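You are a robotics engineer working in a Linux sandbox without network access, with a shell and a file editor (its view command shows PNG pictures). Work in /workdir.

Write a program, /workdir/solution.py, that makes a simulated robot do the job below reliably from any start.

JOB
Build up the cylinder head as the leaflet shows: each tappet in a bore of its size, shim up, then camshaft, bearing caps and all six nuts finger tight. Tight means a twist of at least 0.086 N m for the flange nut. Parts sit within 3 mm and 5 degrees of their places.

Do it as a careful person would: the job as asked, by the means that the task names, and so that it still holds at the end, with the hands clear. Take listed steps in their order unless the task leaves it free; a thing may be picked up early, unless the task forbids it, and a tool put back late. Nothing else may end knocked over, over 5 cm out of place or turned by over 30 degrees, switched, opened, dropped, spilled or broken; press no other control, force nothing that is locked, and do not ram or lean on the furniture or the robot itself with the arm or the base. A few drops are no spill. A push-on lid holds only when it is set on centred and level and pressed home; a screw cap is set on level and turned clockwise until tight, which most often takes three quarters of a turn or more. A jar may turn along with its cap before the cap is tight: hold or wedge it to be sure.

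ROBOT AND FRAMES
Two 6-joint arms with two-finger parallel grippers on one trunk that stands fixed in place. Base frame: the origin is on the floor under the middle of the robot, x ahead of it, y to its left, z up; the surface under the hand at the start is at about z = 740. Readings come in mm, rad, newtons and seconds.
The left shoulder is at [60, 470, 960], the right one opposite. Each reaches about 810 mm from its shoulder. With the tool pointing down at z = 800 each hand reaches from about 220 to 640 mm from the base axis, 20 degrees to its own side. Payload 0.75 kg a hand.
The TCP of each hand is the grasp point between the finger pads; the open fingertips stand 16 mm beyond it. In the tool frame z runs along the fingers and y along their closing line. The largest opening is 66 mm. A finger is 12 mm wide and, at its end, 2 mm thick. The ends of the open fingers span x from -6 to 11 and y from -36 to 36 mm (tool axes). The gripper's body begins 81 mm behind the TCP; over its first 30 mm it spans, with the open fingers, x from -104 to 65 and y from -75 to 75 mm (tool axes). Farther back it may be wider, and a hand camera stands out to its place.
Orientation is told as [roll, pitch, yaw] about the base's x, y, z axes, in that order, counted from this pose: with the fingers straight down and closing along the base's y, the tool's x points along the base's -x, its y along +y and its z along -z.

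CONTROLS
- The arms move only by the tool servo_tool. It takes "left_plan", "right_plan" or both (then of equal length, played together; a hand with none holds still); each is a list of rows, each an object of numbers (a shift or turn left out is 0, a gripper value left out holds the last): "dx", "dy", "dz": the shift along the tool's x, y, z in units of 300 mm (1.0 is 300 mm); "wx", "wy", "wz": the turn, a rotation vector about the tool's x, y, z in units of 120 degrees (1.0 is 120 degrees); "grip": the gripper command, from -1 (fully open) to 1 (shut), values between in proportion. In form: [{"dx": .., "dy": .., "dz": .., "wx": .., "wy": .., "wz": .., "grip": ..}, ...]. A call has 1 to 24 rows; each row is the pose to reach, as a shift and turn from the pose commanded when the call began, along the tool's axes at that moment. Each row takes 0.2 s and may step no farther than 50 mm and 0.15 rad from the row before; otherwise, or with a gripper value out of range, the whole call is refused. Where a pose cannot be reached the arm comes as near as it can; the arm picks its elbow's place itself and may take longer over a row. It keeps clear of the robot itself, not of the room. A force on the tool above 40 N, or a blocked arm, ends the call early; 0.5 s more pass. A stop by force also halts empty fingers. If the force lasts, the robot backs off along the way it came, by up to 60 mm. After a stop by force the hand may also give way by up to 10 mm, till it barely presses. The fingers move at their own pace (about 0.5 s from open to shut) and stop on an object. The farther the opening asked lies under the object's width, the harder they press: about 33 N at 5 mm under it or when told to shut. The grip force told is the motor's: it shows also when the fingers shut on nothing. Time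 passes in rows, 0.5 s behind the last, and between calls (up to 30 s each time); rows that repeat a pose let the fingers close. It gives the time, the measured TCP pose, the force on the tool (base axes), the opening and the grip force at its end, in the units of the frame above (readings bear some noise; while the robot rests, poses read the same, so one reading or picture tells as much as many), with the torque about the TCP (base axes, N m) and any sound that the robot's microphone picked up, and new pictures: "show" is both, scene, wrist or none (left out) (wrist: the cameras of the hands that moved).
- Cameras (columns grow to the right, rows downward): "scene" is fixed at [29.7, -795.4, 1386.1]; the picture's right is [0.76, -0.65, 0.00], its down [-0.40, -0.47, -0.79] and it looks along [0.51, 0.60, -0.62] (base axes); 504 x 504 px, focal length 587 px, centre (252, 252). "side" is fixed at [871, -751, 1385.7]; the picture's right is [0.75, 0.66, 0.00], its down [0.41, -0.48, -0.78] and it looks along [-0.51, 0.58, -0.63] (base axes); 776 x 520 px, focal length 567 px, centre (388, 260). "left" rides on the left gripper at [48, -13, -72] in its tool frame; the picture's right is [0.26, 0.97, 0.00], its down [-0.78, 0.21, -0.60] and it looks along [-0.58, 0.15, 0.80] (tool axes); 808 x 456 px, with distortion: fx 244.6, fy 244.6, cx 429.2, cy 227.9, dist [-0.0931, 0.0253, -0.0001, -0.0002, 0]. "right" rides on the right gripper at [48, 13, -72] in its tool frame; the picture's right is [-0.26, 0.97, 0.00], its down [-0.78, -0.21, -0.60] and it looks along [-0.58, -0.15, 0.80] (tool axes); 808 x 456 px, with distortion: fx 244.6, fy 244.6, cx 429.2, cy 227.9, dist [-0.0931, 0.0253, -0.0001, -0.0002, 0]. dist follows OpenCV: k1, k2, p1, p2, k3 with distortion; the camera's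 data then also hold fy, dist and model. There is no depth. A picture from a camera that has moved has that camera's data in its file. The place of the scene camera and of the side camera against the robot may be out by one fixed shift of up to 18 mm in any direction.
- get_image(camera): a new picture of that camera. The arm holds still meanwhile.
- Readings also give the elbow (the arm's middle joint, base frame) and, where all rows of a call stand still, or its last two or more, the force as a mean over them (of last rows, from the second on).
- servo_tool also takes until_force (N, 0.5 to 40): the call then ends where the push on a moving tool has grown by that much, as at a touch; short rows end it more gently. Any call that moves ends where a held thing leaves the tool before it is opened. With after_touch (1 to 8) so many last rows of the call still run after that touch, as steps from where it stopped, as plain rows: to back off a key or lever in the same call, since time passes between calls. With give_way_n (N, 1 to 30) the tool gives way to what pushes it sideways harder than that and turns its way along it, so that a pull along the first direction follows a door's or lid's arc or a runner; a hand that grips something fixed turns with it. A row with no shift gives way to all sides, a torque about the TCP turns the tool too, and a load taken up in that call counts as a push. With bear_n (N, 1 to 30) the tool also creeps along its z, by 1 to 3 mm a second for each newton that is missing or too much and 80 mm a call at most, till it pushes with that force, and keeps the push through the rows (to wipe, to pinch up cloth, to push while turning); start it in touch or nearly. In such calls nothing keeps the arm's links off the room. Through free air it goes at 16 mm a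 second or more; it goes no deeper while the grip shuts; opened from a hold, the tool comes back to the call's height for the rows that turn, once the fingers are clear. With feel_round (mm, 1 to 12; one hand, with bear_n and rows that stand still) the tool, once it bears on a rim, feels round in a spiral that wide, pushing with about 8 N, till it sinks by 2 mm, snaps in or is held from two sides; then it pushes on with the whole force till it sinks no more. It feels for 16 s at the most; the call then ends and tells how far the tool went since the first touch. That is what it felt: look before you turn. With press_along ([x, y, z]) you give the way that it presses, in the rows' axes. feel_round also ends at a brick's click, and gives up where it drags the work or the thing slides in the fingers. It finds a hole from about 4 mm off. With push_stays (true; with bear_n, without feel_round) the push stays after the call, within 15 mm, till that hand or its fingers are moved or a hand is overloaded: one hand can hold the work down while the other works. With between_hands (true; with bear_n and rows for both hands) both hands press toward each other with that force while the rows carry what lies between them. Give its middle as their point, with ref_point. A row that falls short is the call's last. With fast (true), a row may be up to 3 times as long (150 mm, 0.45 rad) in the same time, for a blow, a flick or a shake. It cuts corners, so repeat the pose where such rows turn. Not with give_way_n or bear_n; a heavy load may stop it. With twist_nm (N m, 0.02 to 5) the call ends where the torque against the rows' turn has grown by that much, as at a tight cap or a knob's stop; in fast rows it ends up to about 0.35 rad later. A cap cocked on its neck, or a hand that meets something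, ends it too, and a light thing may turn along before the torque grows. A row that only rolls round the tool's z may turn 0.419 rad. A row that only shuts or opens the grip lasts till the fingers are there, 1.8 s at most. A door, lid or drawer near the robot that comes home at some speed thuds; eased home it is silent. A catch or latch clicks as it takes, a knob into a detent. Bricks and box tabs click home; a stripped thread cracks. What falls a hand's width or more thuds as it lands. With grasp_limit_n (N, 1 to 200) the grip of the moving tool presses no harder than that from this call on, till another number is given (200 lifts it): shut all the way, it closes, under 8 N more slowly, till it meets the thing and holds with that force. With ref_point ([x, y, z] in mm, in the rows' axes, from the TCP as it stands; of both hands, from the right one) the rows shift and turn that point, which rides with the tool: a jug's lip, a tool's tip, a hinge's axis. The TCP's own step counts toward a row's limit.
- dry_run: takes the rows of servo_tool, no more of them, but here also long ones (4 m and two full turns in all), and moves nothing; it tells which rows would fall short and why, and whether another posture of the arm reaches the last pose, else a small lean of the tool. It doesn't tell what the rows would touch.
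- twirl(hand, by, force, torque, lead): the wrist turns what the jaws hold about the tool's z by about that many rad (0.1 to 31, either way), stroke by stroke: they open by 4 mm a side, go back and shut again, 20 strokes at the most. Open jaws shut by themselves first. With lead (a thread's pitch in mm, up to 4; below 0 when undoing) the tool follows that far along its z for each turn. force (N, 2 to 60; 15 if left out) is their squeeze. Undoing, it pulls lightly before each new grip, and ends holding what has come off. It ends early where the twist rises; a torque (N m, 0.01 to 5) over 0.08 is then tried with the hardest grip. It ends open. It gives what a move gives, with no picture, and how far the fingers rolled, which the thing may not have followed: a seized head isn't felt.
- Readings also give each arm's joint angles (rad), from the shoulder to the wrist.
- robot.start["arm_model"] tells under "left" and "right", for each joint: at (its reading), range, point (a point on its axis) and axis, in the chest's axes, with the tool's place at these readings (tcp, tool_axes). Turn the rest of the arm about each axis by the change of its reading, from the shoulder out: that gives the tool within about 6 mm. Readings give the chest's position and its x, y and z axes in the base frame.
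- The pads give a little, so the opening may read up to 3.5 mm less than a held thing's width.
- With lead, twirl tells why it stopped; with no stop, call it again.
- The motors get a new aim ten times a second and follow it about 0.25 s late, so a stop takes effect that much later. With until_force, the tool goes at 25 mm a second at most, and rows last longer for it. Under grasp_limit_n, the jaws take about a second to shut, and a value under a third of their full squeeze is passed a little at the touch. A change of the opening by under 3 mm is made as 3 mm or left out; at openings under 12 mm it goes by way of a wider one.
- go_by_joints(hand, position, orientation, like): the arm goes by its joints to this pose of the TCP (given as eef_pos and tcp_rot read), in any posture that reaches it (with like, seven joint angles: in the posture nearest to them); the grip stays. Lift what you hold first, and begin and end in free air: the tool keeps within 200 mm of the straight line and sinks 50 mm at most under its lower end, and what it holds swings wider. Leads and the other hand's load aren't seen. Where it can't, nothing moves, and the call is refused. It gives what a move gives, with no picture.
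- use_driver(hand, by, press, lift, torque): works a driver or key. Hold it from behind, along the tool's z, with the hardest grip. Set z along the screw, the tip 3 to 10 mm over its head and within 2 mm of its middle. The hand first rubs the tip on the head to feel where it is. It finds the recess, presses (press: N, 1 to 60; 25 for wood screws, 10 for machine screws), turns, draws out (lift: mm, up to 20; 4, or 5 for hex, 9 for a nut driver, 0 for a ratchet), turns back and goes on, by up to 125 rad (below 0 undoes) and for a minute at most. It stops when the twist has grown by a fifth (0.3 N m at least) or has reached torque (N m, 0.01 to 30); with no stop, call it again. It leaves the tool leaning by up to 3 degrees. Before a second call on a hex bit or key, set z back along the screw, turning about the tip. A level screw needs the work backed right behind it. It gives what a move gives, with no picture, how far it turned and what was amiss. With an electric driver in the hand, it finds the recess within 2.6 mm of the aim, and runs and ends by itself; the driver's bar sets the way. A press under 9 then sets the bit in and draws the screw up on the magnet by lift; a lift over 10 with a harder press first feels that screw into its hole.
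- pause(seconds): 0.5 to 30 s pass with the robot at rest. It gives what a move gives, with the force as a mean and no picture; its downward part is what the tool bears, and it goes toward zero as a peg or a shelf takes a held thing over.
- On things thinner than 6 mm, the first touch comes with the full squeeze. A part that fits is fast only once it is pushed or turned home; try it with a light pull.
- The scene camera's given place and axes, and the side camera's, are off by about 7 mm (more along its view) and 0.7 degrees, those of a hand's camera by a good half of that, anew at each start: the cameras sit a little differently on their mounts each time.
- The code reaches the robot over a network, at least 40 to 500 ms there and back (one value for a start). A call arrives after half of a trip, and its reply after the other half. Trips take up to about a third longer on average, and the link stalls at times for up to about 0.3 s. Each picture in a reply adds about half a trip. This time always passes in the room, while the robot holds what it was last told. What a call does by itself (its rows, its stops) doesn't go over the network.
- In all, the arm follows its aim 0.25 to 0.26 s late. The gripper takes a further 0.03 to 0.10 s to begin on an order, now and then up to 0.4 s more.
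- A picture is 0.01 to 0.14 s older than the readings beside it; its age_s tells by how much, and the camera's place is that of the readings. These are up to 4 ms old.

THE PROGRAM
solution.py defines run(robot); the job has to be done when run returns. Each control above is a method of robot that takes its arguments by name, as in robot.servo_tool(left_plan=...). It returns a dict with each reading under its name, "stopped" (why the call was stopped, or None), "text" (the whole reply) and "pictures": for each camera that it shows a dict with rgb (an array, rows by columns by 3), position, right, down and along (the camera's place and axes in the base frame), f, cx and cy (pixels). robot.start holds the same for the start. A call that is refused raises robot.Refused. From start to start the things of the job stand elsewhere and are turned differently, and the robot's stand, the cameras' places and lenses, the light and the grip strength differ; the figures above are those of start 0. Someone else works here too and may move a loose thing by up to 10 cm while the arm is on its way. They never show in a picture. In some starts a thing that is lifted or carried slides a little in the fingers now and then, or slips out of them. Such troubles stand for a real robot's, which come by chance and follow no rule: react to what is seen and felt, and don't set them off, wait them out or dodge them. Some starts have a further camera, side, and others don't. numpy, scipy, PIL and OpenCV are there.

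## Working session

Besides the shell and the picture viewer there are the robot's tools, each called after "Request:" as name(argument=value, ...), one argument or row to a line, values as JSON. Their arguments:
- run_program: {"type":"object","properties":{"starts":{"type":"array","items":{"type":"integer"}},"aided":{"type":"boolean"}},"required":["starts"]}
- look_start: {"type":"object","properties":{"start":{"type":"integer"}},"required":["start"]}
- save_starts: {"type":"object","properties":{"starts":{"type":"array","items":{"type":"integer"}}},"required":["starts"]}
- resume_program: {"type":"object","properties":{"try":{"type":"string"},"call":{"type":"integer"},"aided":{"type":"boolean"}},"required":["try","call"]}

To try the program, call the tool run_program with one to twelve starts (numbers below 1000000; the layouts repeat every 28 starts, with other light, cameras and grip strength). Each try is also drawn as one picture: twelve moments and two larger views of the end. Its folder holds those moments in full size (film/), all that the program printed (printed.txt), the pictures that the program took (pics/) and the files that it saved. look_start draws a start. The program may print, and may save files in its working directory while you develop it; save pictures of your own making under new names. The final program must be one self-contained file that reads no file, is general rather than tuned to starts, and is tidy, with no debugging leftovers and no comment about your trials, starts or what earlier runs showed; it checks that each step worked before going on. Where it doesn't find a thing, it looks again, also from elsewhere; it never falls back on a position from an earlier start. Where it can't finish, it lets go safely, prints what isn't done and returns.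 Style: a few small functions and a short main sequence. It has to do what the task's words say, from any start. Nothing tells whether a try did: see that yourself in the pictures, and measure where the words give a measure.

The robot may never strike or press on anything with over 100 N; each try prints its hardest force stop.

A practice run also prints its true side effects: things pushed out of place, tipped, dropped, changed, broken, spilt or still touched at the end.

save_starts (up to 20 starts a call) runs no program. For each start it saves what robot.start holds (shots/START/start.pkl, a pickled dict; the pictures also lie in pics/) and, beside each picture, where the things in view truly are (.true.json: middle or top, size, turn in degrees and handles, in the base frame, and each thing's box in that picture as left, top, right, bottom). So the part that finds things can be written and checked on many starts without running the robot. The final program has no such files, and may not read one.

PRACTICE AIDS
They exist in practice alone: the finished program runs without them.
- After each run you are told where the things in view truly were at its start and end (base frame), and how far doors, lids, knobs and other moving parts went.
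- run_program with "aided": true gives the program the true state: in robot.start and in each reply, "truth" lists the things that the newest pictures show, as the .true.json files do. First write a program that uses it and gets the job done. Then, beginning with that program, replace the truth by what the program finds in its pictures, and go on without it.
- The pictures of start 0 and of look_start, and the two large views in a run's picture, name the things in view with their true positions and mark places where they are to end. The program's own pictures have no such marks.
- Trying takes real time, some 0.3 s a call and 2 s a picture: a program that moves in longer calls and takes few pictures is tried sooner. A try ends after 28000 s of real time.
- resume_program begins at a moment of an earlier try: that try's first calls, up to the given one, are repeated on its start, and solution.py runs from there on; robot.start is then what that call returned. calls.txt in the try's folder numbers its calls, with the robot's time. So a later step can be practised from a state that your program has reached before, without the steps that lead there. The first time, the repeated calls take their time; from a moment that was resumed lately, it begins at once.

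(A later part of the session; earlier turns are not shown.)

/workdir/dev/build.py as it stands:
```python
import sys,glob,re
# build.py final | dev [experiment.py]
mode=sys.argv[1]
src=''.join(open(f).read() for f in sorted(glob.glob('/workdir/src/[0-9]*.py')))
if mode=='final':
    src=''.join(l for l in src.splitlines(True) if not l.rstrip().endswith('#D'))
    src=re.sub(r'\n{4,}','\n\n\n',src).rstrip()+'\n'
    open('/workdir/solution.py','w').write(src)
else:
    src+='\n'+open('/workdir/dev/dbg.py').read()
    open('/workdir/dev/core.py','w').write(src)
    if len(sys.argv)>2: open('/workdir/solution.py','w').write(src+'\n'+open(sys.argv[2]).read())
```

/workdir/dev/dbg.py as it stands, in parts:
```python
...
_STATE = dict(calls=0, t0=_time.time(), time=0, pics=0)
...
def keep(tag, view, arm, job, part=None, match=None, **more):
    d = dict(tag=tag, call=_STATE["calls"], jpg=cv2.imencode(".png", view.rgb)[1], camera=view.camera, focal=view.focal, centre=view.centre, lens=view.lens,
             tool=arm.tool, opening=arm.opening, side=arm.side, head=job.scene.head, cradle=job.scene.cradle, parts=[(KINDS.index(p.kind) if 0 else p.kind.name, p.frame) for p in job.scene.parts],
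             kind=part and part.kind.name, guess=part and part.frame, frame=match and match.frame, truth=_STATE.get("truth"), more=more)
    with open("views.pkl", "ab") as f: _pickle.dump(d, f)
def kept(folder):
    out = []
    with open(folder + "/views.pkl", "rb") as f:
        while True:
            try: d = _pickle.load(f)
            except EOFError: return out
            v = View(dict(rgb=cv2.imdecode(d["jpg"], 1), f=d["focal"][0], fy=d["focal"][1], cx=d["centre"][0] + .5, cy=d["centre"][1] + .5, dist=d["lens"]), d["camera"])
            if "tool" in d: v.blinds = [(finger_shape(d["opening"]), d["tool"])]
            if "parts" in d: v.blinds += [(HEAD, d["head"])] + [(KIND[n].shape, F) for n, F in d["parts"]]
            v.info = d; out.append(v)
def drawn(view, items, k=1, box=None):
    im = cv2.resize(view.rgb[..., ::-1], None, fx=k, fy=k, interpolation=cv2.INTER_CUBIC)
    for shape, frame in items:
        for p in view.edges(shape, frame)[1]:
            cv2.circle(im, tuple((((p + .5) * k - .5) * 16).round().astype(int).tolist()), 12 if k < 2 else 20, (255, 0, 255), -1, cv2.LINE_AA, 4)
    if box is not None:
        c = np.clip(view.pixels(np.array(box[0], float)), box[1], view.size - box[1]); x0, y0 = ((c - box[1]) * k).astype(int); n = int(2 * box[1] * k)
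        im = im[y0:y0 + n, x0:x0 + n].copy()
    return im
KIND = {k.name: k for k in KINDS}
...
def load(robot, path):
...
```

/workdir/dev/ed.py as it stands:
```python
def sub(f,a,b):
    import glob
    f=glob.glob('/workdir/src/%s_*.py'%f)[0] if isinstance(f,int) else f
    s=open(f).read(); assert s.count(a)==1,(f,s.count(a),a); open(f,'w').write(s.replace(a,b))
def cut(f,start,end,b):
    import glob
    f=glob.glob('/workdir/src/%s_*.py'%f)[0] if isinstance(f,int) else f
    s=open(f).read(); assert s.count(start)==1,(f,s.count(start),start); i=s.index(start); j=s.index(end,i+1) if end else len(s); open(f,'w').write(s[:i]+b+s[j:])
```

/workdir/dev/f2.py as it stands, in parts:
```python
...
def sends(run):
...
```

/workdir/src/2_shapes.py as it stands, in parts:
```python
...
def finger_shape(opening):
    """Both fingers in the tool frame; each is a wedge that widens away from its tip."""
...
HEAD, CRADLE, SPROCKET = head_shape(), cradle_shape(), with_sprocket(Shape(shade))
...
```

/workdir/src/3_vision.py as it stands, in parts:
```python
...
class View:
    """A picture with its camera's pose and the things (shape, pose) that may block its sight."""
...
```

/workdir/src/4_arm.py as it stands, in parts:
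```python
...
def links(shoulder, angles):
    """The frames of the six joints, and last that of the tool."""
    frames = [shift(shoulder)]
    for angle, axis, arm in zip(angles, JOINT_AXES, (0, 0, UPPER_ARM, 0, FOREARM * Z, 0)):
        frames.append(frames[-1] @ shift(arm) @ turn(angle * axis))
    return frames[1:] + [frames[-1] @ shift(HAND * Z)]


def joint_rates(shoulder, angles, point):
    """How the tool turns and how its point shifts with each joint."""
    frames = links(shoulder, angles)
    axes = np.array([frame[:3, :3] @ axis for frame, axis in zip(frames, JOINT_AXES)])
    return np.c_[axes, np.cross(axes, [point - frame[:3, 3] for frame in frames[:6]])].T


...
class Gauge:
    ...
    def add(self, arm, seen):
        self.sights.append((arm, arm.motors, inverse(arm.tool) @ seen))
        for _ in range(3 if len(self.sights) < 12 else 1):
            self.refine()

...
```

```bash
cd /workdir; python3 - <<'E'
import sys; sys.path.insert(0,'/workdir/dev')
from ed import *
f='/workdir/dev/dbg.py'
sub(f,'''with open("views.pkl", "ab") as f''','''with open("views%02d.pkl" % (_STATE["calls"] // 150), "ab") as f''')
cut(f,'def kept(folder):','def drawn(','''def kept(folder, lo=0, hi=9999):
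    import glob
    out = []
    for name in sorted(glob.glob(folder + "/views*.pkl")):
      with open(name, "rb") as f:
        while True:
            try: d = _pickle.load(f)
            except EOFError: break
            if not lo <= d.get("call", 0) <= hi: continue
            v = View(dict(rgb=cv2.imdecode(d["jpg"], 1), f=d["focal"][0], fy=d["focal"][1], cx=d["centre"][0] + .5, cy=d["centre"][1] + .5, dist=d["lens"]), d["camera"])
            if "tool" in d: v.blinds = [(finger_shape(d["opening"]), d["tool"])]
            if "parts" in d: v.blinds += [(HEAD, d["head"])] + [(KIND[n].shape, F) for n, F in d["parts"]]
            v.info = d; out.append(v)
    return out
''')
E
python3 dev/build.py dev; cat > dev/f3.py <<'E'
import sys; sys.path.insert(0,'/workdir/dev')
from f2 import *
def torq(q):
    L=links(np.zeros(3),q)
    return np.array([joint_rates(np.zeros(3),q,L[i][:3,3])[5]*(np.arange(6)<i) for i in (2,4,6)])
D=[]
for run in sys.argv[1:]:
    stopped=set()
    for s in sends(run):
        if s['stop']: stopped.add(s['side'])
        if s['side'] in stopped: continue
        s['T']=torq(s['q']/1000);s['id']=run[4:]+s['side'][0];D.append(s)
ids=sorted({s['id'] for s in D})
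for j in range(6):
    S=[s for s in D if abs(s['dq'][j])>10 and s['rows']<9 and not s['load']]
    t=np.array([s['T'][:,j]@[8.5,8,3.9] for s in S])/1000;w=np.array([np.sign(s['dq'][j]) for s in S]);e=np.array([s['e'][j] for s in S])
    A=np.c_[t,w,w*np.abs(t)];k=np.ones(len(e),bool)
    for _ in range(4):
        x=np.linalg.lstsq(A[k],e[k],rcond=None)[0];r=e-A@x;k=np.abs(r)<2.5*r[k].std()
    print(j,len(S),'mrad/Nm, friction, per Nm',x.round(2),'sd',r[k].std().round(1),'all',r.std().round(1))
    if j in(1,2):
        I=np.array([s['id'] for s in S]);print('    ',[(i,round(np.median(r[(I==i)&(w<0)])),round(np.median(r[(I==i)&(w>0)]))) for i in ids if ((I==i)&(w<0)).sum()>1])
    L=[s for s in D if s['load'] and abs(s['dq'][j])>10]
    if j in(1,2,3,4): print('    W',[round((s['e'][j]-x[1]*np.sign(s['dq'][j]))/(x[0]+x[2]*np.sign(s['dq'][j])*np.sign(s['T'][2,j]))*1000/s['T'][2,j]-s['T'][:,j]@[8.5,8,3.9]/s['T'][2,j],1) for s in L if abs(s['T'][2,j])>30])
E
python3 dev/f3.py 024_start0 024_start1 024_start4 024_start9 024_start21 024_start23 025_start1 | sed 's/np.float64//g'
```

```text
0 103 mrad/Nm, friction, per Nm [0.  3.2 0. ] sd 1.8 all 2.4
1 607 mrad/Nm, friction, per Nm [ 3.46 13.34  1.05] sd 3.5 all 8.3
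     [('start0l', 7, 1), ('start0r', 0, -2), ('start1l', -1, -1), ('start1r', -1, 1), ('start21l', -1, -2), ('start21r', 6, 3), ('start23l', 5, 0), ('start23r', 1, 1), ('start4l', 0, -1), ('start4r', -7, -11), ('start9l', 4, 1), ('start9r', 4, 2)]
    W [(12.4), (13.3), (11.9), (15.9), (13.6)]
2 764 mrad/Nm, friction, per Nm [ 1.37 -5.93  3.93] sd 6.8 all 9.0
     [('start0l', -3, -2), ('start0r', 5, 0), ('start1l', -3, -1), ('start1r', -2, -1), ('start21l', 3, 9), ('start21r', -3, -4), ('start23l', -3, -1), ('start23r', -2, -3), ('start4l', -1, -2), ('start4r', 12, 10), ('start9l', -3, -3), ('start9r', -3, -7)]
    W [(2.5), (3.4), (-0.9), (-5.2), (-9.9), (-9.8), (-7.3), (-5.9), (-2.8), (-3.5)]
3 378 mrad/Nm, friction, per Nm [12.39  3.13 -3.59] sd 3.8 all 4.6
    W []
4 793 mrad/Nm, friction, per Nm [ 2.53  3.92 -0.27] sd 6.0 all 6.7
    W [(66.4), (129.3), (145.1), (-2.9), (10.4), (35.4), (9.5)]
5 505 mrad/Nm, friction, per Nm [0.   3.25 0.  ] sd 4.8 all 5.9
```

```bash
cd /workdir && wc -l src/*.py && cat src/1_geometry.py && cat src/4_arm.py
```

```text
   94 src/1_geometry.py
  275 src/2_shapes.py
  164 src/3_vision.py
  302 src/4_arm.py
   91 src/5_parts.py
  129 src/6_plan.py
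  366 src/7_job.py
 1421 total
"""Builds up the cylinder head: tappets, camshaft, bearing caps and nuts.

The hand cameras match the edges of simple models of the parts. The bolted head
serves as a gauge by which both arms learn the errors of their joints.
Lengths are in mm and angles in rad; a pose is a 4 x 4 matrix.
"""
import contextlib
import itertools
from collections import namedtuple

import cv2
import numpy as np
from scipy.spatial.transform import Rotation

X, Y, Z = np.eye(3)
DEG, SIXTH = np.pi / 180, np.pi / 3
DOWN = np.diag([-1.0, 1.0, -1.0, 1.0])


class Trouble(Exception):
    """A step that did not work."""


class Missing(Trouble):
    """A part that is nowhere to be seen."""


# ---------------------------------------------------------------- geometry

def length(v):
    return np.linalg.norm(v, axis=-1)


def unit(v):
    return v / (length(v)[..., None] + 1e-12)


def pose(rotation, position):
    result = np.eye(4)
    result[:3, :3], result[:3, 3] = rotation, position
    return result


def shift(vector):
    return pose(np.eye(3), vector)


def turn(vector):
    return pose(cv2.Rodrigues(np.array(vector, float))[0], 0)


def from_six(six):
    return shift(six[3:]) @ turn(six[:3])


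def to_six(frame):
    return np.r_[Rotation.from_matrix(frame[:3, :3]).as_rotvec(), frame[:3, 3]]


def inverse(frame):
    return pose(frame[:3, :3].T, -frame[:3, :3].T @ frame[:3, 3])


def carried(frame, points):
    """Where the points lie that ride with a frame, or with each of many frames."""
    origin = frame[:3, 3] if frame.ndim == 2 else frame[:, None, :3, 3]
    return np.asarray(points, float) @ np.swapaxes(frame[..., :3, :3], -1, -2) + origin


def apart(one, other):
    """By what angle and how far two poses differ."""
    return length(to_six(inverse(one) @ other).reshape(2, 3))


def heading(frame):
    return np.arctan2(frame[1, 0], frame[0, 0])


def lean(frame):
    return np.arccos(np.clip(frame[..., 2, 2], -1, 1))


def upright(position, yaw=0.0):
    return shift(position) @ turn(yaw * Z)


def raised(frame, height):
    return shift(height * Z) @ frame


def pointing(azimuth, tilt, skew=0.0):
    """Tool axes with the fingers down, then swung out towards the azimuth by the tilt."""
    return turn(azimuth * Z) @ turn(skew * X) @ turn(-tilt * Y) @ DOWN


# ---------------------------------------------------------------- arms

UPPER_ARM, FOREARM, HAND = np.array([59.55, 0.0, 300.0]), 300.0, 199.8
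EASY_REACH, FULL_REACH = 585.0, 600.0
JOINT_AXES = (Z, Y, Y, Z, Y, Z)
LOWEST = np.array([-2.9, -1.7, 0.42, -2.9, 0.25, -2.9])
HIGHEST = np.array([2.9, 1.21, 3.0, 2.9, 2.1, 2.9])
SAG = np.array([0.0, -0.024, -0.007, 0.0, -0.002, 0.0])
FRICTION = np.array([0.003, 0.021, 0.010, 0.005, 0.006, 0.005])
STIFFNESS = np.array([80e3, 80e3, 80e3, 12e3, 12e3, 12e3])
OFFSET_SPREAD = np.array([1.5, 0.6, 0.8, 3.0, 1.5, 2.5]) * DEG


def links(shoulder, angles):
    """The frames of the six joints, and last that of the tool."""
    frames = [shift(shoulder)]
    for angle, axis, arm in zip(angles, JOINT_AXES, (0, 0, UPPER_ARM, 0, FOREARM * Z, 0)):
        frames.append(frames[-1] @ shift(arm) @ turn(angle * axis))
    return frames[1:] + [frames[-1] @ shift(HAND * Z)]


def joint_rates(shoulder, angles, point):
    """How the tool turns and how its point shifts with each joint."""
    frames = links(shoulder, angles)
    axes = np.array([frame[:3, :3] @ axis for frame, axis in zip(frames, JOINT_AXES)])
    return np.c_[axes, np.cross(axes, [point - frame[:3, 3] for frame in frames[:6]])].T


def joint_angles(shoulder, tool):
    """The joint angles for one tool pose or many; the elbow comes out straight where it is out of reach."""
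    wrist = tool[..., :3, 3] - HAND * tool[..., :3, 2] - shoulder
    upper, crank = length(UPPER_ARM), np.arctan2(UPPER_ARM[0], UPPER_ARM[2])
    bend = np.arccos(np.clip((length(wrist) ** 2 - upper ** 2 - FOREARM ** 2) / (2 * upper * FOREARM), -1, 1))
    waist = np.arctan2(wrist[..., 1], wrist[..., 0])
    lift = (np.arctan2(length(wrist[..., :2]), wrist[..., 2])
            - np.arctan2(FOREARM * np.sin(bend), upper + FOREARM * np.cos(bend)) - crank)
    forearm = Rotation.from_euler("ZY", np.stack([waist, lift + bend + crank], -1))
    rest = forearm.inv().as_matrix() @ tool[..., :3, :3]
    return np.stack([waist, lift, bend + crank, np.arctan2(rest[..., 1, 2], rest[..., 0, 2]), lean(rest),
                     np.arctan2(rest[..., 2, 1], -rest[..., 2, 0])], -1)


def camera_pose(picture):
    axes = np.transpose([picture["right"], picture["down"], picture["along"]])
    return pose(Rotation.from_matrix(axes).as_matrix(), picture["position"])


class Arm:
    """One arm. Its poses are true ones: the readings, corrected by the joints' learnt offsets."""

    def __init__(self, robot, side):
        self.robot, self.side = robot, side
        self.way = 1 if side == "left" else -1
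        self.shoulder = np.array([60.0, 470.0 * self.way, 960.0])
        self.offsets, self.weight = np.zeros(6), 0.0
        self.load = self.hold = self.grasp = None
        self.parking = shift([330, 430 * self.way, 1030]) @ pointing(0, 20 * DEG)
        self.read(robot.start)
        self.command, self.astray = self.reading, False
        self.mount = inverse(self.reading) @ camera_pose(robot.start["pictures"][side])

    def read(self, reply):
        rotation = Rotation.from_euler("xyz", reply[self.side + "_tcp_rot"]).as_matrix()
        self.reading = pose(rotation, reply[self.side + "_eef_pos"]) @ DOWN
        self.motors = joint_angles(self.shoulder, self.reading)
        self.opening = reply[self.side + "_grip_width"]
        self.reply = reply
        if self.load:
            self.load.frame = self.tool @ inverse(self.grasp)

    @property
    def tool(self):
        return links(self.shoulder, self.motors + self.offsets)[-1]

    @property
    def lag(self):
        return joint_angles(self.shoulder, self.command) - self.motors

    def motors_for(self, tool):
        return joint_angles(self.shoulder, tool) - self.offsets

    def room(self, tool):
        """How far the joints stay from their limits in this pose; below zero it is out of reach."""
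        motors = self.motors_for(tool)
        return np.minimum(motors - LOWEST, HIGHEST - motors).min(-1)

    def drawn_in(self, tool, reach=FULL_REACH):
        """The pose, brought as much nearer to the shoulder as the wrist needs to be within that reach."""
        wrist = tool[:3, 3] - HAND * tool[:3, 2] - self.shoulder
        excess = length(wrist[:2]) - np.sqrt(reach ** 2 - wrist[2] ** 2)
        return shift(-max(excess, 0) * unit(wrist * [1, 1, 0])) @ tool

    def leads(self, motors):
        """By how much the joints' commands have to lead them: to bear arm and load, and to overcome friction."""
        point = links(self.shoulder, motors)[-1][:3, 3]
        load = self.weight * joint_rates(self.shoulder, motors, point)[5] / STIFFNESS
        return SAG + load, FRICTION + 0.45 * np.abs(load)

    def send(self, commands, openings=None):
        """Plays a row for each commanded pose, and more rows where a step is too long."""
        plan, last = [], self.command
        for command, opening in zip(commands, openings or itertools.repeat(None)):
            step = to_six(inverse(last) @ command)
            count = 1 + int(max(length(step[:3]) / 0.145, length(step[3:]) / 48))
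            plan += [(last @ from_six(step * (index + 1) / count), opening) for index in range(count)]
            last = command
        while plan:
            rows = []
            for frame, opening in plan[:24]:
                step = to_six(inverse(self.command) @ frame) / np.repeat([120 * DEG, 300], 3)
                rows.append(dict(zip(("wx", "wy", "wz", "dx", "dy", "dz"), step.tolist())))
                if opening is not None:
                    rows[-1]["grip"] = float(np.clip(1 - opening / 33, -1, 1))
            self.read(self.robot.servo_tool(**{self.side + "_plan": rows}))
            self.command, plan = frame, plan[24:]
            trace("send", self.side, len(rows), "at", self.tool[:3, 3].round(1), "e", (self.lag * 1000).round(), "q", (self.motors * 1000).round(), "w", self.opening, "F", self.reply[self.side + "_wrist_force"], self.reply["stopped"] or "", level=2) #D
            if self.reply["stopped"]:
                self.command, self.astray = self.reading, True
                raise Trouble(self.reply["stopped"])

    def follow(self, path, openings=None):
        """Runs through motor angles; each command leads its joint by what gravity and friction take."""
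        if np.any(path < LOWEST - 0.4) or np.any(path > HIGHEST + 0.4):
            raise Trouble("the way is out of reach")
        path = np.clip(path, LOWEST - 0.08, HIGHEST + [0.08, 0, 0.08, 0.08, 0.08, 0.08])
        commands, way = [], 0
        for motors, step in zip(path, np.diff([self.motors, *path], axis=0)):
            way = np.clip(step / 0.001, -1, 1) if step.any() else way
            sag, friction = self.leads(motors)
            commands.append(links(self.shoulder, motors + sag + way * friction)[-1])
        self.send(commands, openings)

    def arc(self, start, end):
        """The motor angles on the way from one pose to another when all joints turn evenly."""
        start, end = self.motors_for(start), self.motors_for(end)
        count = 1 + int(max(np.abs(end - start) / [0.07, 0.07, 0.1, 0.12, 0.12, 0.13]))
        return np.linspace(start, end, count + 1)[1:]

    def line(self, start, end, pace):
        """The motor angles on the straight way from one pose to another, so many mm apart."""
        step = to_six(inverse(start) @ end)
        count = 1 + int(max(length(step[3:]), 200 * length(step[:3])) / pace)
        parts = np.linspace(0, 1, count + 1)[1:]
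        return self.motors_for(np.array([self.drawn_in(start @ from_six(step * part)) for part in parts]))

    def swing(self, tool):
        self.follow(self.arc(self.tool, tool))

    def slide(self, tool, pace=6.0):
        self.follow(self.line(self.tool, tool, pace))

    def jump(self, tool):
        """Goes to a pose by the robot's own means, after which the commanded pose is known."""
        target = links(self.shoulder, self.motors_for(tool))[-1]
        angles = Rotation.from_matrix((target @ DOWN)[:3, :3]).as_euler("xyz")
        like = np.insert(self.motors_for(tool) * np.where([1, 0, 0, 1, 0, 1], -self.way, 1), 2, 0)
        try:
            self.read(self.robot.go_by_joints(hand=self.side, position=target[:3, 3].tolist(),
                                              orientation=angles.tolist(), like=like.tolist()))
        except self.robot.Refused as refusal:
            raise Trouble(refusal) from None
        self.astray = bool(self.reply["stopped"])
        self.command = self.reading if self.astray else target

    def grip(self, opening, rows=1):
        self.send([self.command] * rows, [opening] * rows)

    def let_go(self, opening):
        """Stops pressing and bearing, then opens the fingers."""
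        self.load, self.weight = None, 0.0
        self.follow(np.array([self.motors] * 4), [None, None, opening, opening])

    def slack(self):
        """The lags between which the joints stick."""
        sag, friction = self.leads(self.motors)
        return np.array([np.minimum(sag - friction, self.lag), np.maximum(sag + friction, self.lag)])

    def nudge(self, miss, point, slack):
        """Shifts a point of the tool by a little, taking up the slack, which is put right by what happens."""
        rates = joint_rates(self.shoulder, self.motors + self.offsets, carried(self.tool, point))
        response, step, before = np.linalg.inv(rates)[:, 3:], np.zeros(3), self.motors
        for _ in range(20):
            lag = self.lag + response @ step
            step += 0.5 * (miss - rates[3:] @ (lag - np.clip(lag, *slack)))
        self.send([shift(step * min(1, (4 + length(miss)) / length(step))) @ self.command] * 2)
        slack[0] = np.where(self.motors < before - 0.001, self.lag, np.minimum(slack[0], self.lag))
        slack[1] = np.where(self.motors > before + 0.001, self.lag, np.maximum(slack[1], self.lag))

    def centre(self, goal, point, within):
        """Brings a point of the tool over the goal."""
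        slack = self.slack()
        for _ in range(5):
            miss = goal - carried(self.tool, point)
            trace("centre", miss, level=1) #D
            if length(miss[:2]) < within or miss[2] > 1.5:
                break
            self.nudge(np.clip(miss, [-9, -9, -2], [9, 9, 0]), point, slack)

    def lower(self, goal, point, guided=0.0):
        """Lowers a point of the tool to the goal, or till it rests on something.

        Over the last stretch the part is guided: there it doesn't steer, and on the guide's rim it feels round.
        """
        slack, push, aside, feels = self.slack(), 0.0, 0, 0
        height = carried(self.tool, point)[2] - goal[2]
        while height > 0.5:
            step, steering = min(height, 2 if height > guided - 4 else 5), height > guided - 2
            if guided and abs(height - guided - 1) < 3 and push > 4 + 2 * self.weight and feels < 20:
                feels += 1
                step, aside = 0.4, 0.45 * np.sqrt(feels) * turn(2.4 * feels * Z)[:3, 0]
            elif push > 9 + 3 * self.weight:
                break
            miss = np.clip(goal + aside - carried(self.tool, point), -2, 2) * steering
            self.nudge(np.r_[miss[:2], -step], point, slack)
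            before, height = height, carried(self.tool, point)[2] - goal[2]
            push = max(push + step - (before - height), 0) if before - height < 1.2 else push / 2
            trace("lower", carried(self.tool, point) - goal, "push", float(push), feels, level=1) #D

    def stroke(self, nut, hold, start, end):
        """The motor angles while the hand turns clockwise about a nut, from one angle to another."""
        angles = np.linspace(start, end, 2 + int(abs(end - start) / 0.135))[1:]
        return self.motors_for(np.array([nut @ turn(-angle * Z) @ hold for angle in angles]))

    def ratchet(self, nut, hold, feeling):
        """Opens, goes back, shuts and turns a nut by a sixth; when feeling, tells whether it stayed put."""
        back = [*self.stroke(nut, hold, SIXTH, SIXTH)] * 2 + [*self.stroke(nut, hold, SIXTH, 0)]
        ahead = back[-1:] * 2 + ([] if feeling else [*self.stroke(nut, hold, 0, SIXTH)])
        self.follow(np.array(back + ahead), [None, 24] + [None] * (len(back) - 1) + [0] + [None] * len(ahead))
        narrowest = self.opening
        for start in np.arange(3 * feeling) * SIXTH / 3:
            self.follow(self.stroke(nut, hold, start, start + SIXTH / 3))
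            narrowest = min(narrowest, self.opening)
            trace("fine", self.opening, self.reply[self.side + "_moment"], level=1) #D
            if self.opening > narrowest + 0.7:
                return True
        return False

    def bearing(self, point):
        return np.arctan2(*(point - self.shoulder)[1::-1])

    def vantage(self, target, distance, tilt=25 * DEG, swerve=0.0, spin=0.0):
        """A pose that shows the target from that far, or from as near as the arm reaches."""
        for lower in np.arange(0, 1, 0.05):
            tool = pointing(self.bearing(target) + swerve, tilt - lower) @ turn(spin * Z)
            tool = shift(target - carried(tool, self.mount[:3, 3] + distance * unit(Z - 0.3 * X))) @ tool
            tool = self.drawn_in(tool, EASY_REACH)
            if self.room(tool) > 0.05:
                return tool
        raise Trouble("no place to look from")

    def view(self):
        picture = self.robot.get_image(camera=self.side)["pictures"][self.side]
        return View(picture, self.tool @ self.mount, [(finger_shape(self.opening), self.tool)])

    def find_mount(self):
        """Learns how the camera sits on the hand from the outlines of the fingers."""
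        sights = []
        for opening in (30, 66):
            self.grip(opening, 2)
            view = self.view()
            view.camera, view.blinds = self.mount, []
            sights.append((view, finger_shape(self.opening)))
        match = best(fit(sights, shift(offset), [0.01, 0.01, 0.01, 4, 4, 4], (16, 8, 4, 2, 2))
                     for offset in 4 * np.r_[np.eye(3), -np.eye(3)])
        trace("mount", self.side, to_six(match.frame), match[:2]) #D
        self.mount = inverse(match.frame) @ self.mount


class Gauge:
    """Finds the head's place and the offsets of both arms' joints from all sights of the head."""

    def __init__(self, arms, head):
        self.arms, self.head, self.sights = arms, head, []

    def add(self, arm, seen):
        self.sights.append((arm, arm.motors, inverse(arm.tool) @ seen))
        for _ in range(3 if len(self.sights) < 12 else 1):
            self.refine()

    def refine(self):
        stiffness = 1 / np.r_[OFFSET_SPREAD, OFFSET_SPREAD, 1, 300, 300, 3] ** 2
        matrix = np.diag(stiffness)
        pull = -stiffness * np.r_[self.arms[0].offsets, self.arms[1].offsets, 0, 0, 0, self.head[2, 3] - DECK]
        for arm, motors, seen in self.sights:
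            tool = links(arm.shoulder, motors + arm.offsets)[-1]
            point, error = tool[:3, 3], self.head @ inverse(tool @ seen)
            miss = np.r_[to_six(error)[:3], carried(error, point) - point]
            rates, first = np.zeros((6, 16)), 6 * self.arms.index(arm)
            rates[:, first:first + 6] = joint_rates(arm.shoulder, motors + arm.offsets, point)
            rates[:, 12] = -np.r_[Z, np.cross(Z, point - self.head[:3, 3])]
            rates[3:, 13:] = -np.eye(3)
            weights = 1 / (np.repeat([0.15 * DEG, 0.5], 3) * max(1, length(seen[:3, 3]) / 150)) ** 2
            if len(self.sights) > 8:
                weights /= 1 + miss ** 2 @ weights / 30
            matrix += rates.T * weights @ rates
            pull += rates.T * weights @ miss
        step = np.linalg.solve(matrix, pull)
        for arm, change in zip(self.arms, (step[:6], step[6:12])):
            arm.offsets = arm.offsets + change
        self.head = upright(self.head[:3, 3] + step[13:], heading(self.head) + step[12])
```

```bash
cd /workdir && cat src/5_parts.py src/6_plan.py
```

```text
# ---------------------------------------------------------------- parts

PAD = np.array([3.0, 0.0, 13.0])

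Hold = namedtuple("Hold", "tool width cost")
Rest = namedtuple("Rest", "frame yaws step")
Seat = namedtuple("Seat", "kind frame")


class Kind(namedtuple("Kind", "name shape spins holds rolls rests entry aim leeway")):
    """A sort of part.

    spins: the turns that leave it as it is; holds: the ways to take it; rolls: more holds, to turn it over;
    rests: the ways it can lie, the usual one first. The rest are heights over its seat: where it enters
    its guide, where it is to be let go, and by how much it may fall short of that.
    """


class Part:
    def __init__(self, kind, frame):
        self.kind, self.frame, self.seat = kind, frame, None

    @property
    def middle(self):
        return carried(self.frame, self.kind.shape.middle)

    @property
    def fallen(self):
        return self.kind is not CAMSHAFT and bool(lean(self.frame) > 35 * DEG)


def spins(count):
    return np.array([turn(2 * np.pi * index / count * Z) for index in range(count)])


def pinches(width, lowest, azimuth=0.0, middle=0.0, cost=0.0):
    """Holds from above at all tilts, with the fingertips that far over the part's foot."""
    holds = []
    for tilt in np.arange(-40, 71, 5):
        tool = shift(middle) @ pointing(azimuth, tilt * DEG) @ shift(-PAD)
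        tool = raised(tool, lowest - carried(tool, [[7.8, 0, FINGERTIP], [-1.5, 0, FINGERTIP]])[:, 2].min())
        holds.append(Hold(tool, width, cost + abs(tilt) / 200 + max(abs(tilt) - 20, 0) / 50))
    return holds


def rolls(width, point, closing, cost=0.0):
    """Holds on a point of a part from all round a closing line, which is the y of that pose."""
    return [Hold(shift(point) @ closing @ pointing(0, tilt * DEG) @ shift(-PAD), width, cost)
            for tilt in range(0, 360, 10)]


def lobe_holds():
    """Holds on the lobe at the camshaft's balance point; best along its nose or square to it."""
    holds = []
    for roll, azimuth, tilt in itertools.product(range(-180, 180, 10), (0, np.pi), range(-30, 36, 5)):
        askew = (roll + 30) * DEG
        ahead, behind = np.maximum(np.array([17.3, -17.3]) * np.cos(askew) + 6.2, 15.9)
        depth = np.clip(17.3 * np.sin(askew) - 1, 3.5, 7)
        lobe = shift(BORE_SIDE * X) @ turn(roll * DEG * X) @ shift([0, (ahead - behind) / 2, -depth])
        holds.append(Hold(lobe @ pointing(azimuth, tilt * DEG) @ shift(-PAD), ahead + behind,
                          abs(tilt) / 75 + abs(np.sin(2 * askew)) / 2.5))
    return holds


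def rest(height, axis, angle, yaws, step):
    """The part turned about a level axis and lifted till it just lies on a top."""
    return Rest(shift(height * Z) @ turn(angle * DEG * axis), np.radians(yaws), step)


def tappet(name, radius):
    holds = pinches(2 * radius, 16) + pinches(2 * radius, 20, cost=0.6)
    rests = [rest(0, X, 0, [0], 3), rest(radius, Y, 90, range(0, 360, 15), 3), rest(27, X, 180, [0], 3)]
    return Kind(name, tappet_shape(radius), spins(72), holds, rolls(2 * radius, 13.5 * Z, np.eye(4)), rests,
                BORE_DEPTH, 8, 4)


LARGE, SMALL = tappet("large tappet", 16.5), tappet("small tappet", 14)
CAMSHAFT = Kind("camshaft", camshaft_shape(), spins(1), lobe_holds(), [],
                [rest(height, X, 0, range(0, 360, 6), 6) for height in (38, 21)], 14, 1.5, 3)
CAP = Kind("bearing cap", cap_shape(), spins(2),
           sum((pinches(15.8, 10, np.pi / 2, -back * Y, back / 100) for back in (0, 12, 24)), []), [],
           [rest(0, X, 0, range(0, 180, 12), 3.5)], 32.4, 2, 26)
NUT = Kind("flange nut", nut_shape(), spins(6), pinches(13.3, 3.2), [], [rest(0, X, 0, [0, 20, 40], 2)], 12.4, 7, 2.5)
KINDS = LARGE, SMALL, CAMSHAFT, CAP, NUT

SEATS = ([Seat(LARGE, shift([saddle + BORE_SIDE, 0, -BORE_DEPTH])) for saddle in SADDLES]
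         + [Seat(SMALL, shift([saddle - BORE_SIDE, 0, -BORE_DEPTH])) for saddle in SADDLES]
         + [Seat(CAMSHAFT, shift(SADDLE_TOP * Z))]
         + [Seat(CAP, shift([saddle, 0, SADDLE_TOP])) for saddle in SADDLES]
         + [Seat(NUT, shift([saddle, way * STUD_SIDE, SADDLE_TOP + 20])) for way in (-1, 1) for saddle in SADDLES])

# ---------------------------------------------------------------- planning

Stop = namedtuple("Stop", "frame cost final")


class Scene:
    """What is known of the bench, and which ways of moving a part it leaves free."""

    def __init__(self, arms, head):
        self.arms, self.head, self.cradle = arms, head, None
        self.parts, self.first_places = [], []

    def things(self, without=None):
        leaflet = self.head @ shift([0, -200, BENCH - DECK]) @ turn(32 * DEG * X)
        fixtures = [(HEAD, self.head), (BEAM, np.eye(4)), (LEAFLET, leaflet)]
        fixtures += [(CRADLE, self.cradle)] * (self.cradle is not None)
        return fixtures + [(part.kind.shape, part.frame) for part in self.parts if part is not without]

    def missing(self, kind):
        return sum(seat.kind is kind for seat in SEATS) - sum(part.kind is kind for part in self.parts)

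    def clearance(self, tools, points, without, enough):
        """For each pose, how near these points of the tool come to anything; the hand's body gets a margin."""
        spots = carried(tools, points).reshape(-1, 3)
        margins = np.tile(np.clip(-points[:, 2] / 8 - 4, 0, 12), len(tools))
        gaps = np.minimum(spots[:, 2] - BENCH + 1 - margins, enough)
        for shape, frame in self.things(without):
            corners, near = carried(frame, shape.skin()), np.arange(len(spots))
            for axis in (2, 1, 0):
                low, high, values = corners[:, axis].min(), corners[:, axis].max(), spots[near, axis]
                near = near[(values > low - enough - 12) & (values < high + enough + 12)]
            if len(near):
                distances = shape.distance(carried(inverse(frame), spots[near]))
                gaps[near] = np.minimum(gaps[near], distances - margins[near])
        return gaps.reshape(len(tools), -1).min(1)

    def widest(self, tool, width, part):
        """How far the fingers may open round a part."""
        return next((opening for opening in np.minimum(width + np.array([16, 12, 8]), 66)
                     if self.clearance(tool[None], gripper_points(width, opening), part, 3)[0] > 1.5), width + 5)

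    def effort(self, arm, tools, width, part):
        """What it costs the arm to hold something that wide in each pose; a further move would cost 1."""
        room = np.minimum(arm.room(tools), arm.room(raised(tools, 40)))
        steep = np.maximum(np.pi - lean(tools) - 50 * DEG, 0)
        ease, fits = np.zeros(len(tools)), (room > 0) & (steep < 25 * DEG)
        if fits.any():
            gap = self.clearance(tools[fits], gripper_points(width, width + 5), part, 2.8)
            ease[fits] = np.minimum(room[fits] / 0.15, (gap - 0.3) / 2.5)
        return np.where(ease > 0, 3 * (1 - ease) ** 2 + np.maximum(0.6 - room, 0) / 3 + steep, np.inf)

    def efforts(self, arm, part, holds, frames):
        """The effort of each hold on the part, were it in each of these poses and spun the best way."""
        poses = (np.array(frames)[:, None] @ part.kind.spins).reshape(-1, 4, 4)
        return np.transpose([self.effort(arm, poses @ hold.tool, hold.width, part).reshape(len(frames), -1).min(1)
                             for hold in holds])

    def goals(self, seat, cramped):
        """The poses in which a part may be let go at its seat."""
        frame = raised(self.head @ seat.frame, seat.kind.aim)
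        if seat.kind is CAMSHAFT:
            return [Stop(frame @ turn(roll * DEG * X), abs(roll) / 60, True) for roll in (0, 120, -120)]
        if seat.kind is NUT:
            return [Stop(frame @ spin, 0, True) for spin in spins(36)[:6]]
        stops, mouth = [Stop(frame, 0, True)], shift(frame[:3, 3] + (BORE_DEPTH + 2 - seat.kind.aim) * Z)
        if cramped and seat.kind is not CAP:
            stops += [Stop(mouth @ turn(way * DEG * Z) @ turn(-tilt * DEG * Y) @ shift(-4 * Z), 1 + tilt / 10, True)
                      for tilt in (7, 14, 21) for way in (-45, 0, 45)]
        return stops

    def relays(self, part):
        """Poses in which a part can be put down, to be taken again in another way."""
        kind = part.kind
        firsts = [frame for other, frame in self.first_places if other is kind]
        if kind is CAMSHAFT:
            return firsts
        spots = [frame[:3, 3] for frame in firsts]
        if kind is not CAP:
            spots += [carried(self.head, [along, side, 0]) for along in (-126, -46, 46, 126) for side in (-33, 33)]
        if kind in (CAP, NUT) and self.cradle is not None:
            spots += [carried(self.cradle, along * X) for along in (-46, -23, 0)]
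        others = [other.middle for other in self.parts if other is not part and not other.seat]
        spots = [spot for spot in spots if all(length(spot - other) > 40 for other in others)]
        frames = [upright(spot, yaw * DEG) for spot in spots for yaw in range(0, 360 // len(kind.spins), 10)]
        for spot, lying, yaw in itertools.product(spots[:part.fallen], kind.rests[1:], range(0, 360, 20)):
            frame = upright(spot, yaw * DEG) @ lying.frame
            frames.append(shift((spot - carried(frame, kind.shape.middle)) * [1, 1, 0]) @ frame)
        return frames

    def plan(self, part, seat, thorough=False):
        """The arm and hold to take a part with, and the stops for it, each with the cost of the way from there."""
        holds = part.kind.holds + part.kind.rolls * part.fallen
        stops = self.goals(seat, thorough) + [Stop(frame, np.inf, False) for frame in self.relays(part) if thorough]
        frames, costs, final = map(np.array, zip(*stops))
        efforts = np.array([self.efforts(arm, part, holds, [part.frame, *frames]) for arm in self.arms])
        for _ in range(5):
            totals = efforts + (efforts[:, 1:] + costs[:, None]).min(1, keepdims=True) + [hold.cost + 1 for hold in holds]
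            costs = np.where(final, costs, totals[:, 1:].min((0, 2)))
        side, hold = np.unravel_index(totals[:, 0].argmin(), totals[:, 0].shape)
        if totals[side, 0, hold] > 2.2 and not thorough:
            return self.plan(part, seat, True)
        if totals[side, 0, hold] == np.inf and not any(arm.load for arm in self.arms):
            raise Trouble(f"no way to bring the {part.kind.name} to its place")
        trace("PLAN", part.kind.name, part.frame[:3, 3], self.arms[side].side, float(totals[side, 0, hold]), "tilt", tilt_of(holds[hold])) #D
        return self.arms[side], holds[hold], [Stop(*stop) for stop in zip(frames, costs, final)]

    def choose_stop(self, arm, part, hold, stops):
        """Of these stops and their spins, the best for an arm that holds the part so."""
        stops = [stop._replace(frame=stop.frame @ spin) for stop in stops for spin in part.kind.spins]
        frames, costs, _ = map(np.array, zip(*stops))
        costs = costs + self.effort(arm, frames @ hold.tool, hold.width, part)
        if costs.min() == np.inf:
            raise Trouble(f"no room for the hand with the {part.kind.name}")
        return stops[costs.argmin()]

    def plan_strokes(self, nut):
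        """The arm, the hold and the azimuth at which a clockwise sixth of a turn begins."""
        choices = []
        for arm, hold in itertools.product(self.arms, NUT.holds):
            efforts = [self.effort(arm, shift(nut.frame[:3, 3] - drop * Z) @ spins(72) @ hold.tool, 18, nut)
                       for drop in (0, NUT.aim)]
            costs = hold.cost + np.max([np.roll(efforts, back, 1) for back in range(13)], axis=(0, 1))
            choices.append((costs.min(), arm, hold, costs.argmin() * 5 * DEG))
        cost, *choice = min(choices, key=lambda choice: choice[0])
        trace("strokes cost", float(cost)) #D
        if cost == np.inf:
            raise Trouble("no room to turn the nut")
        return choice
```

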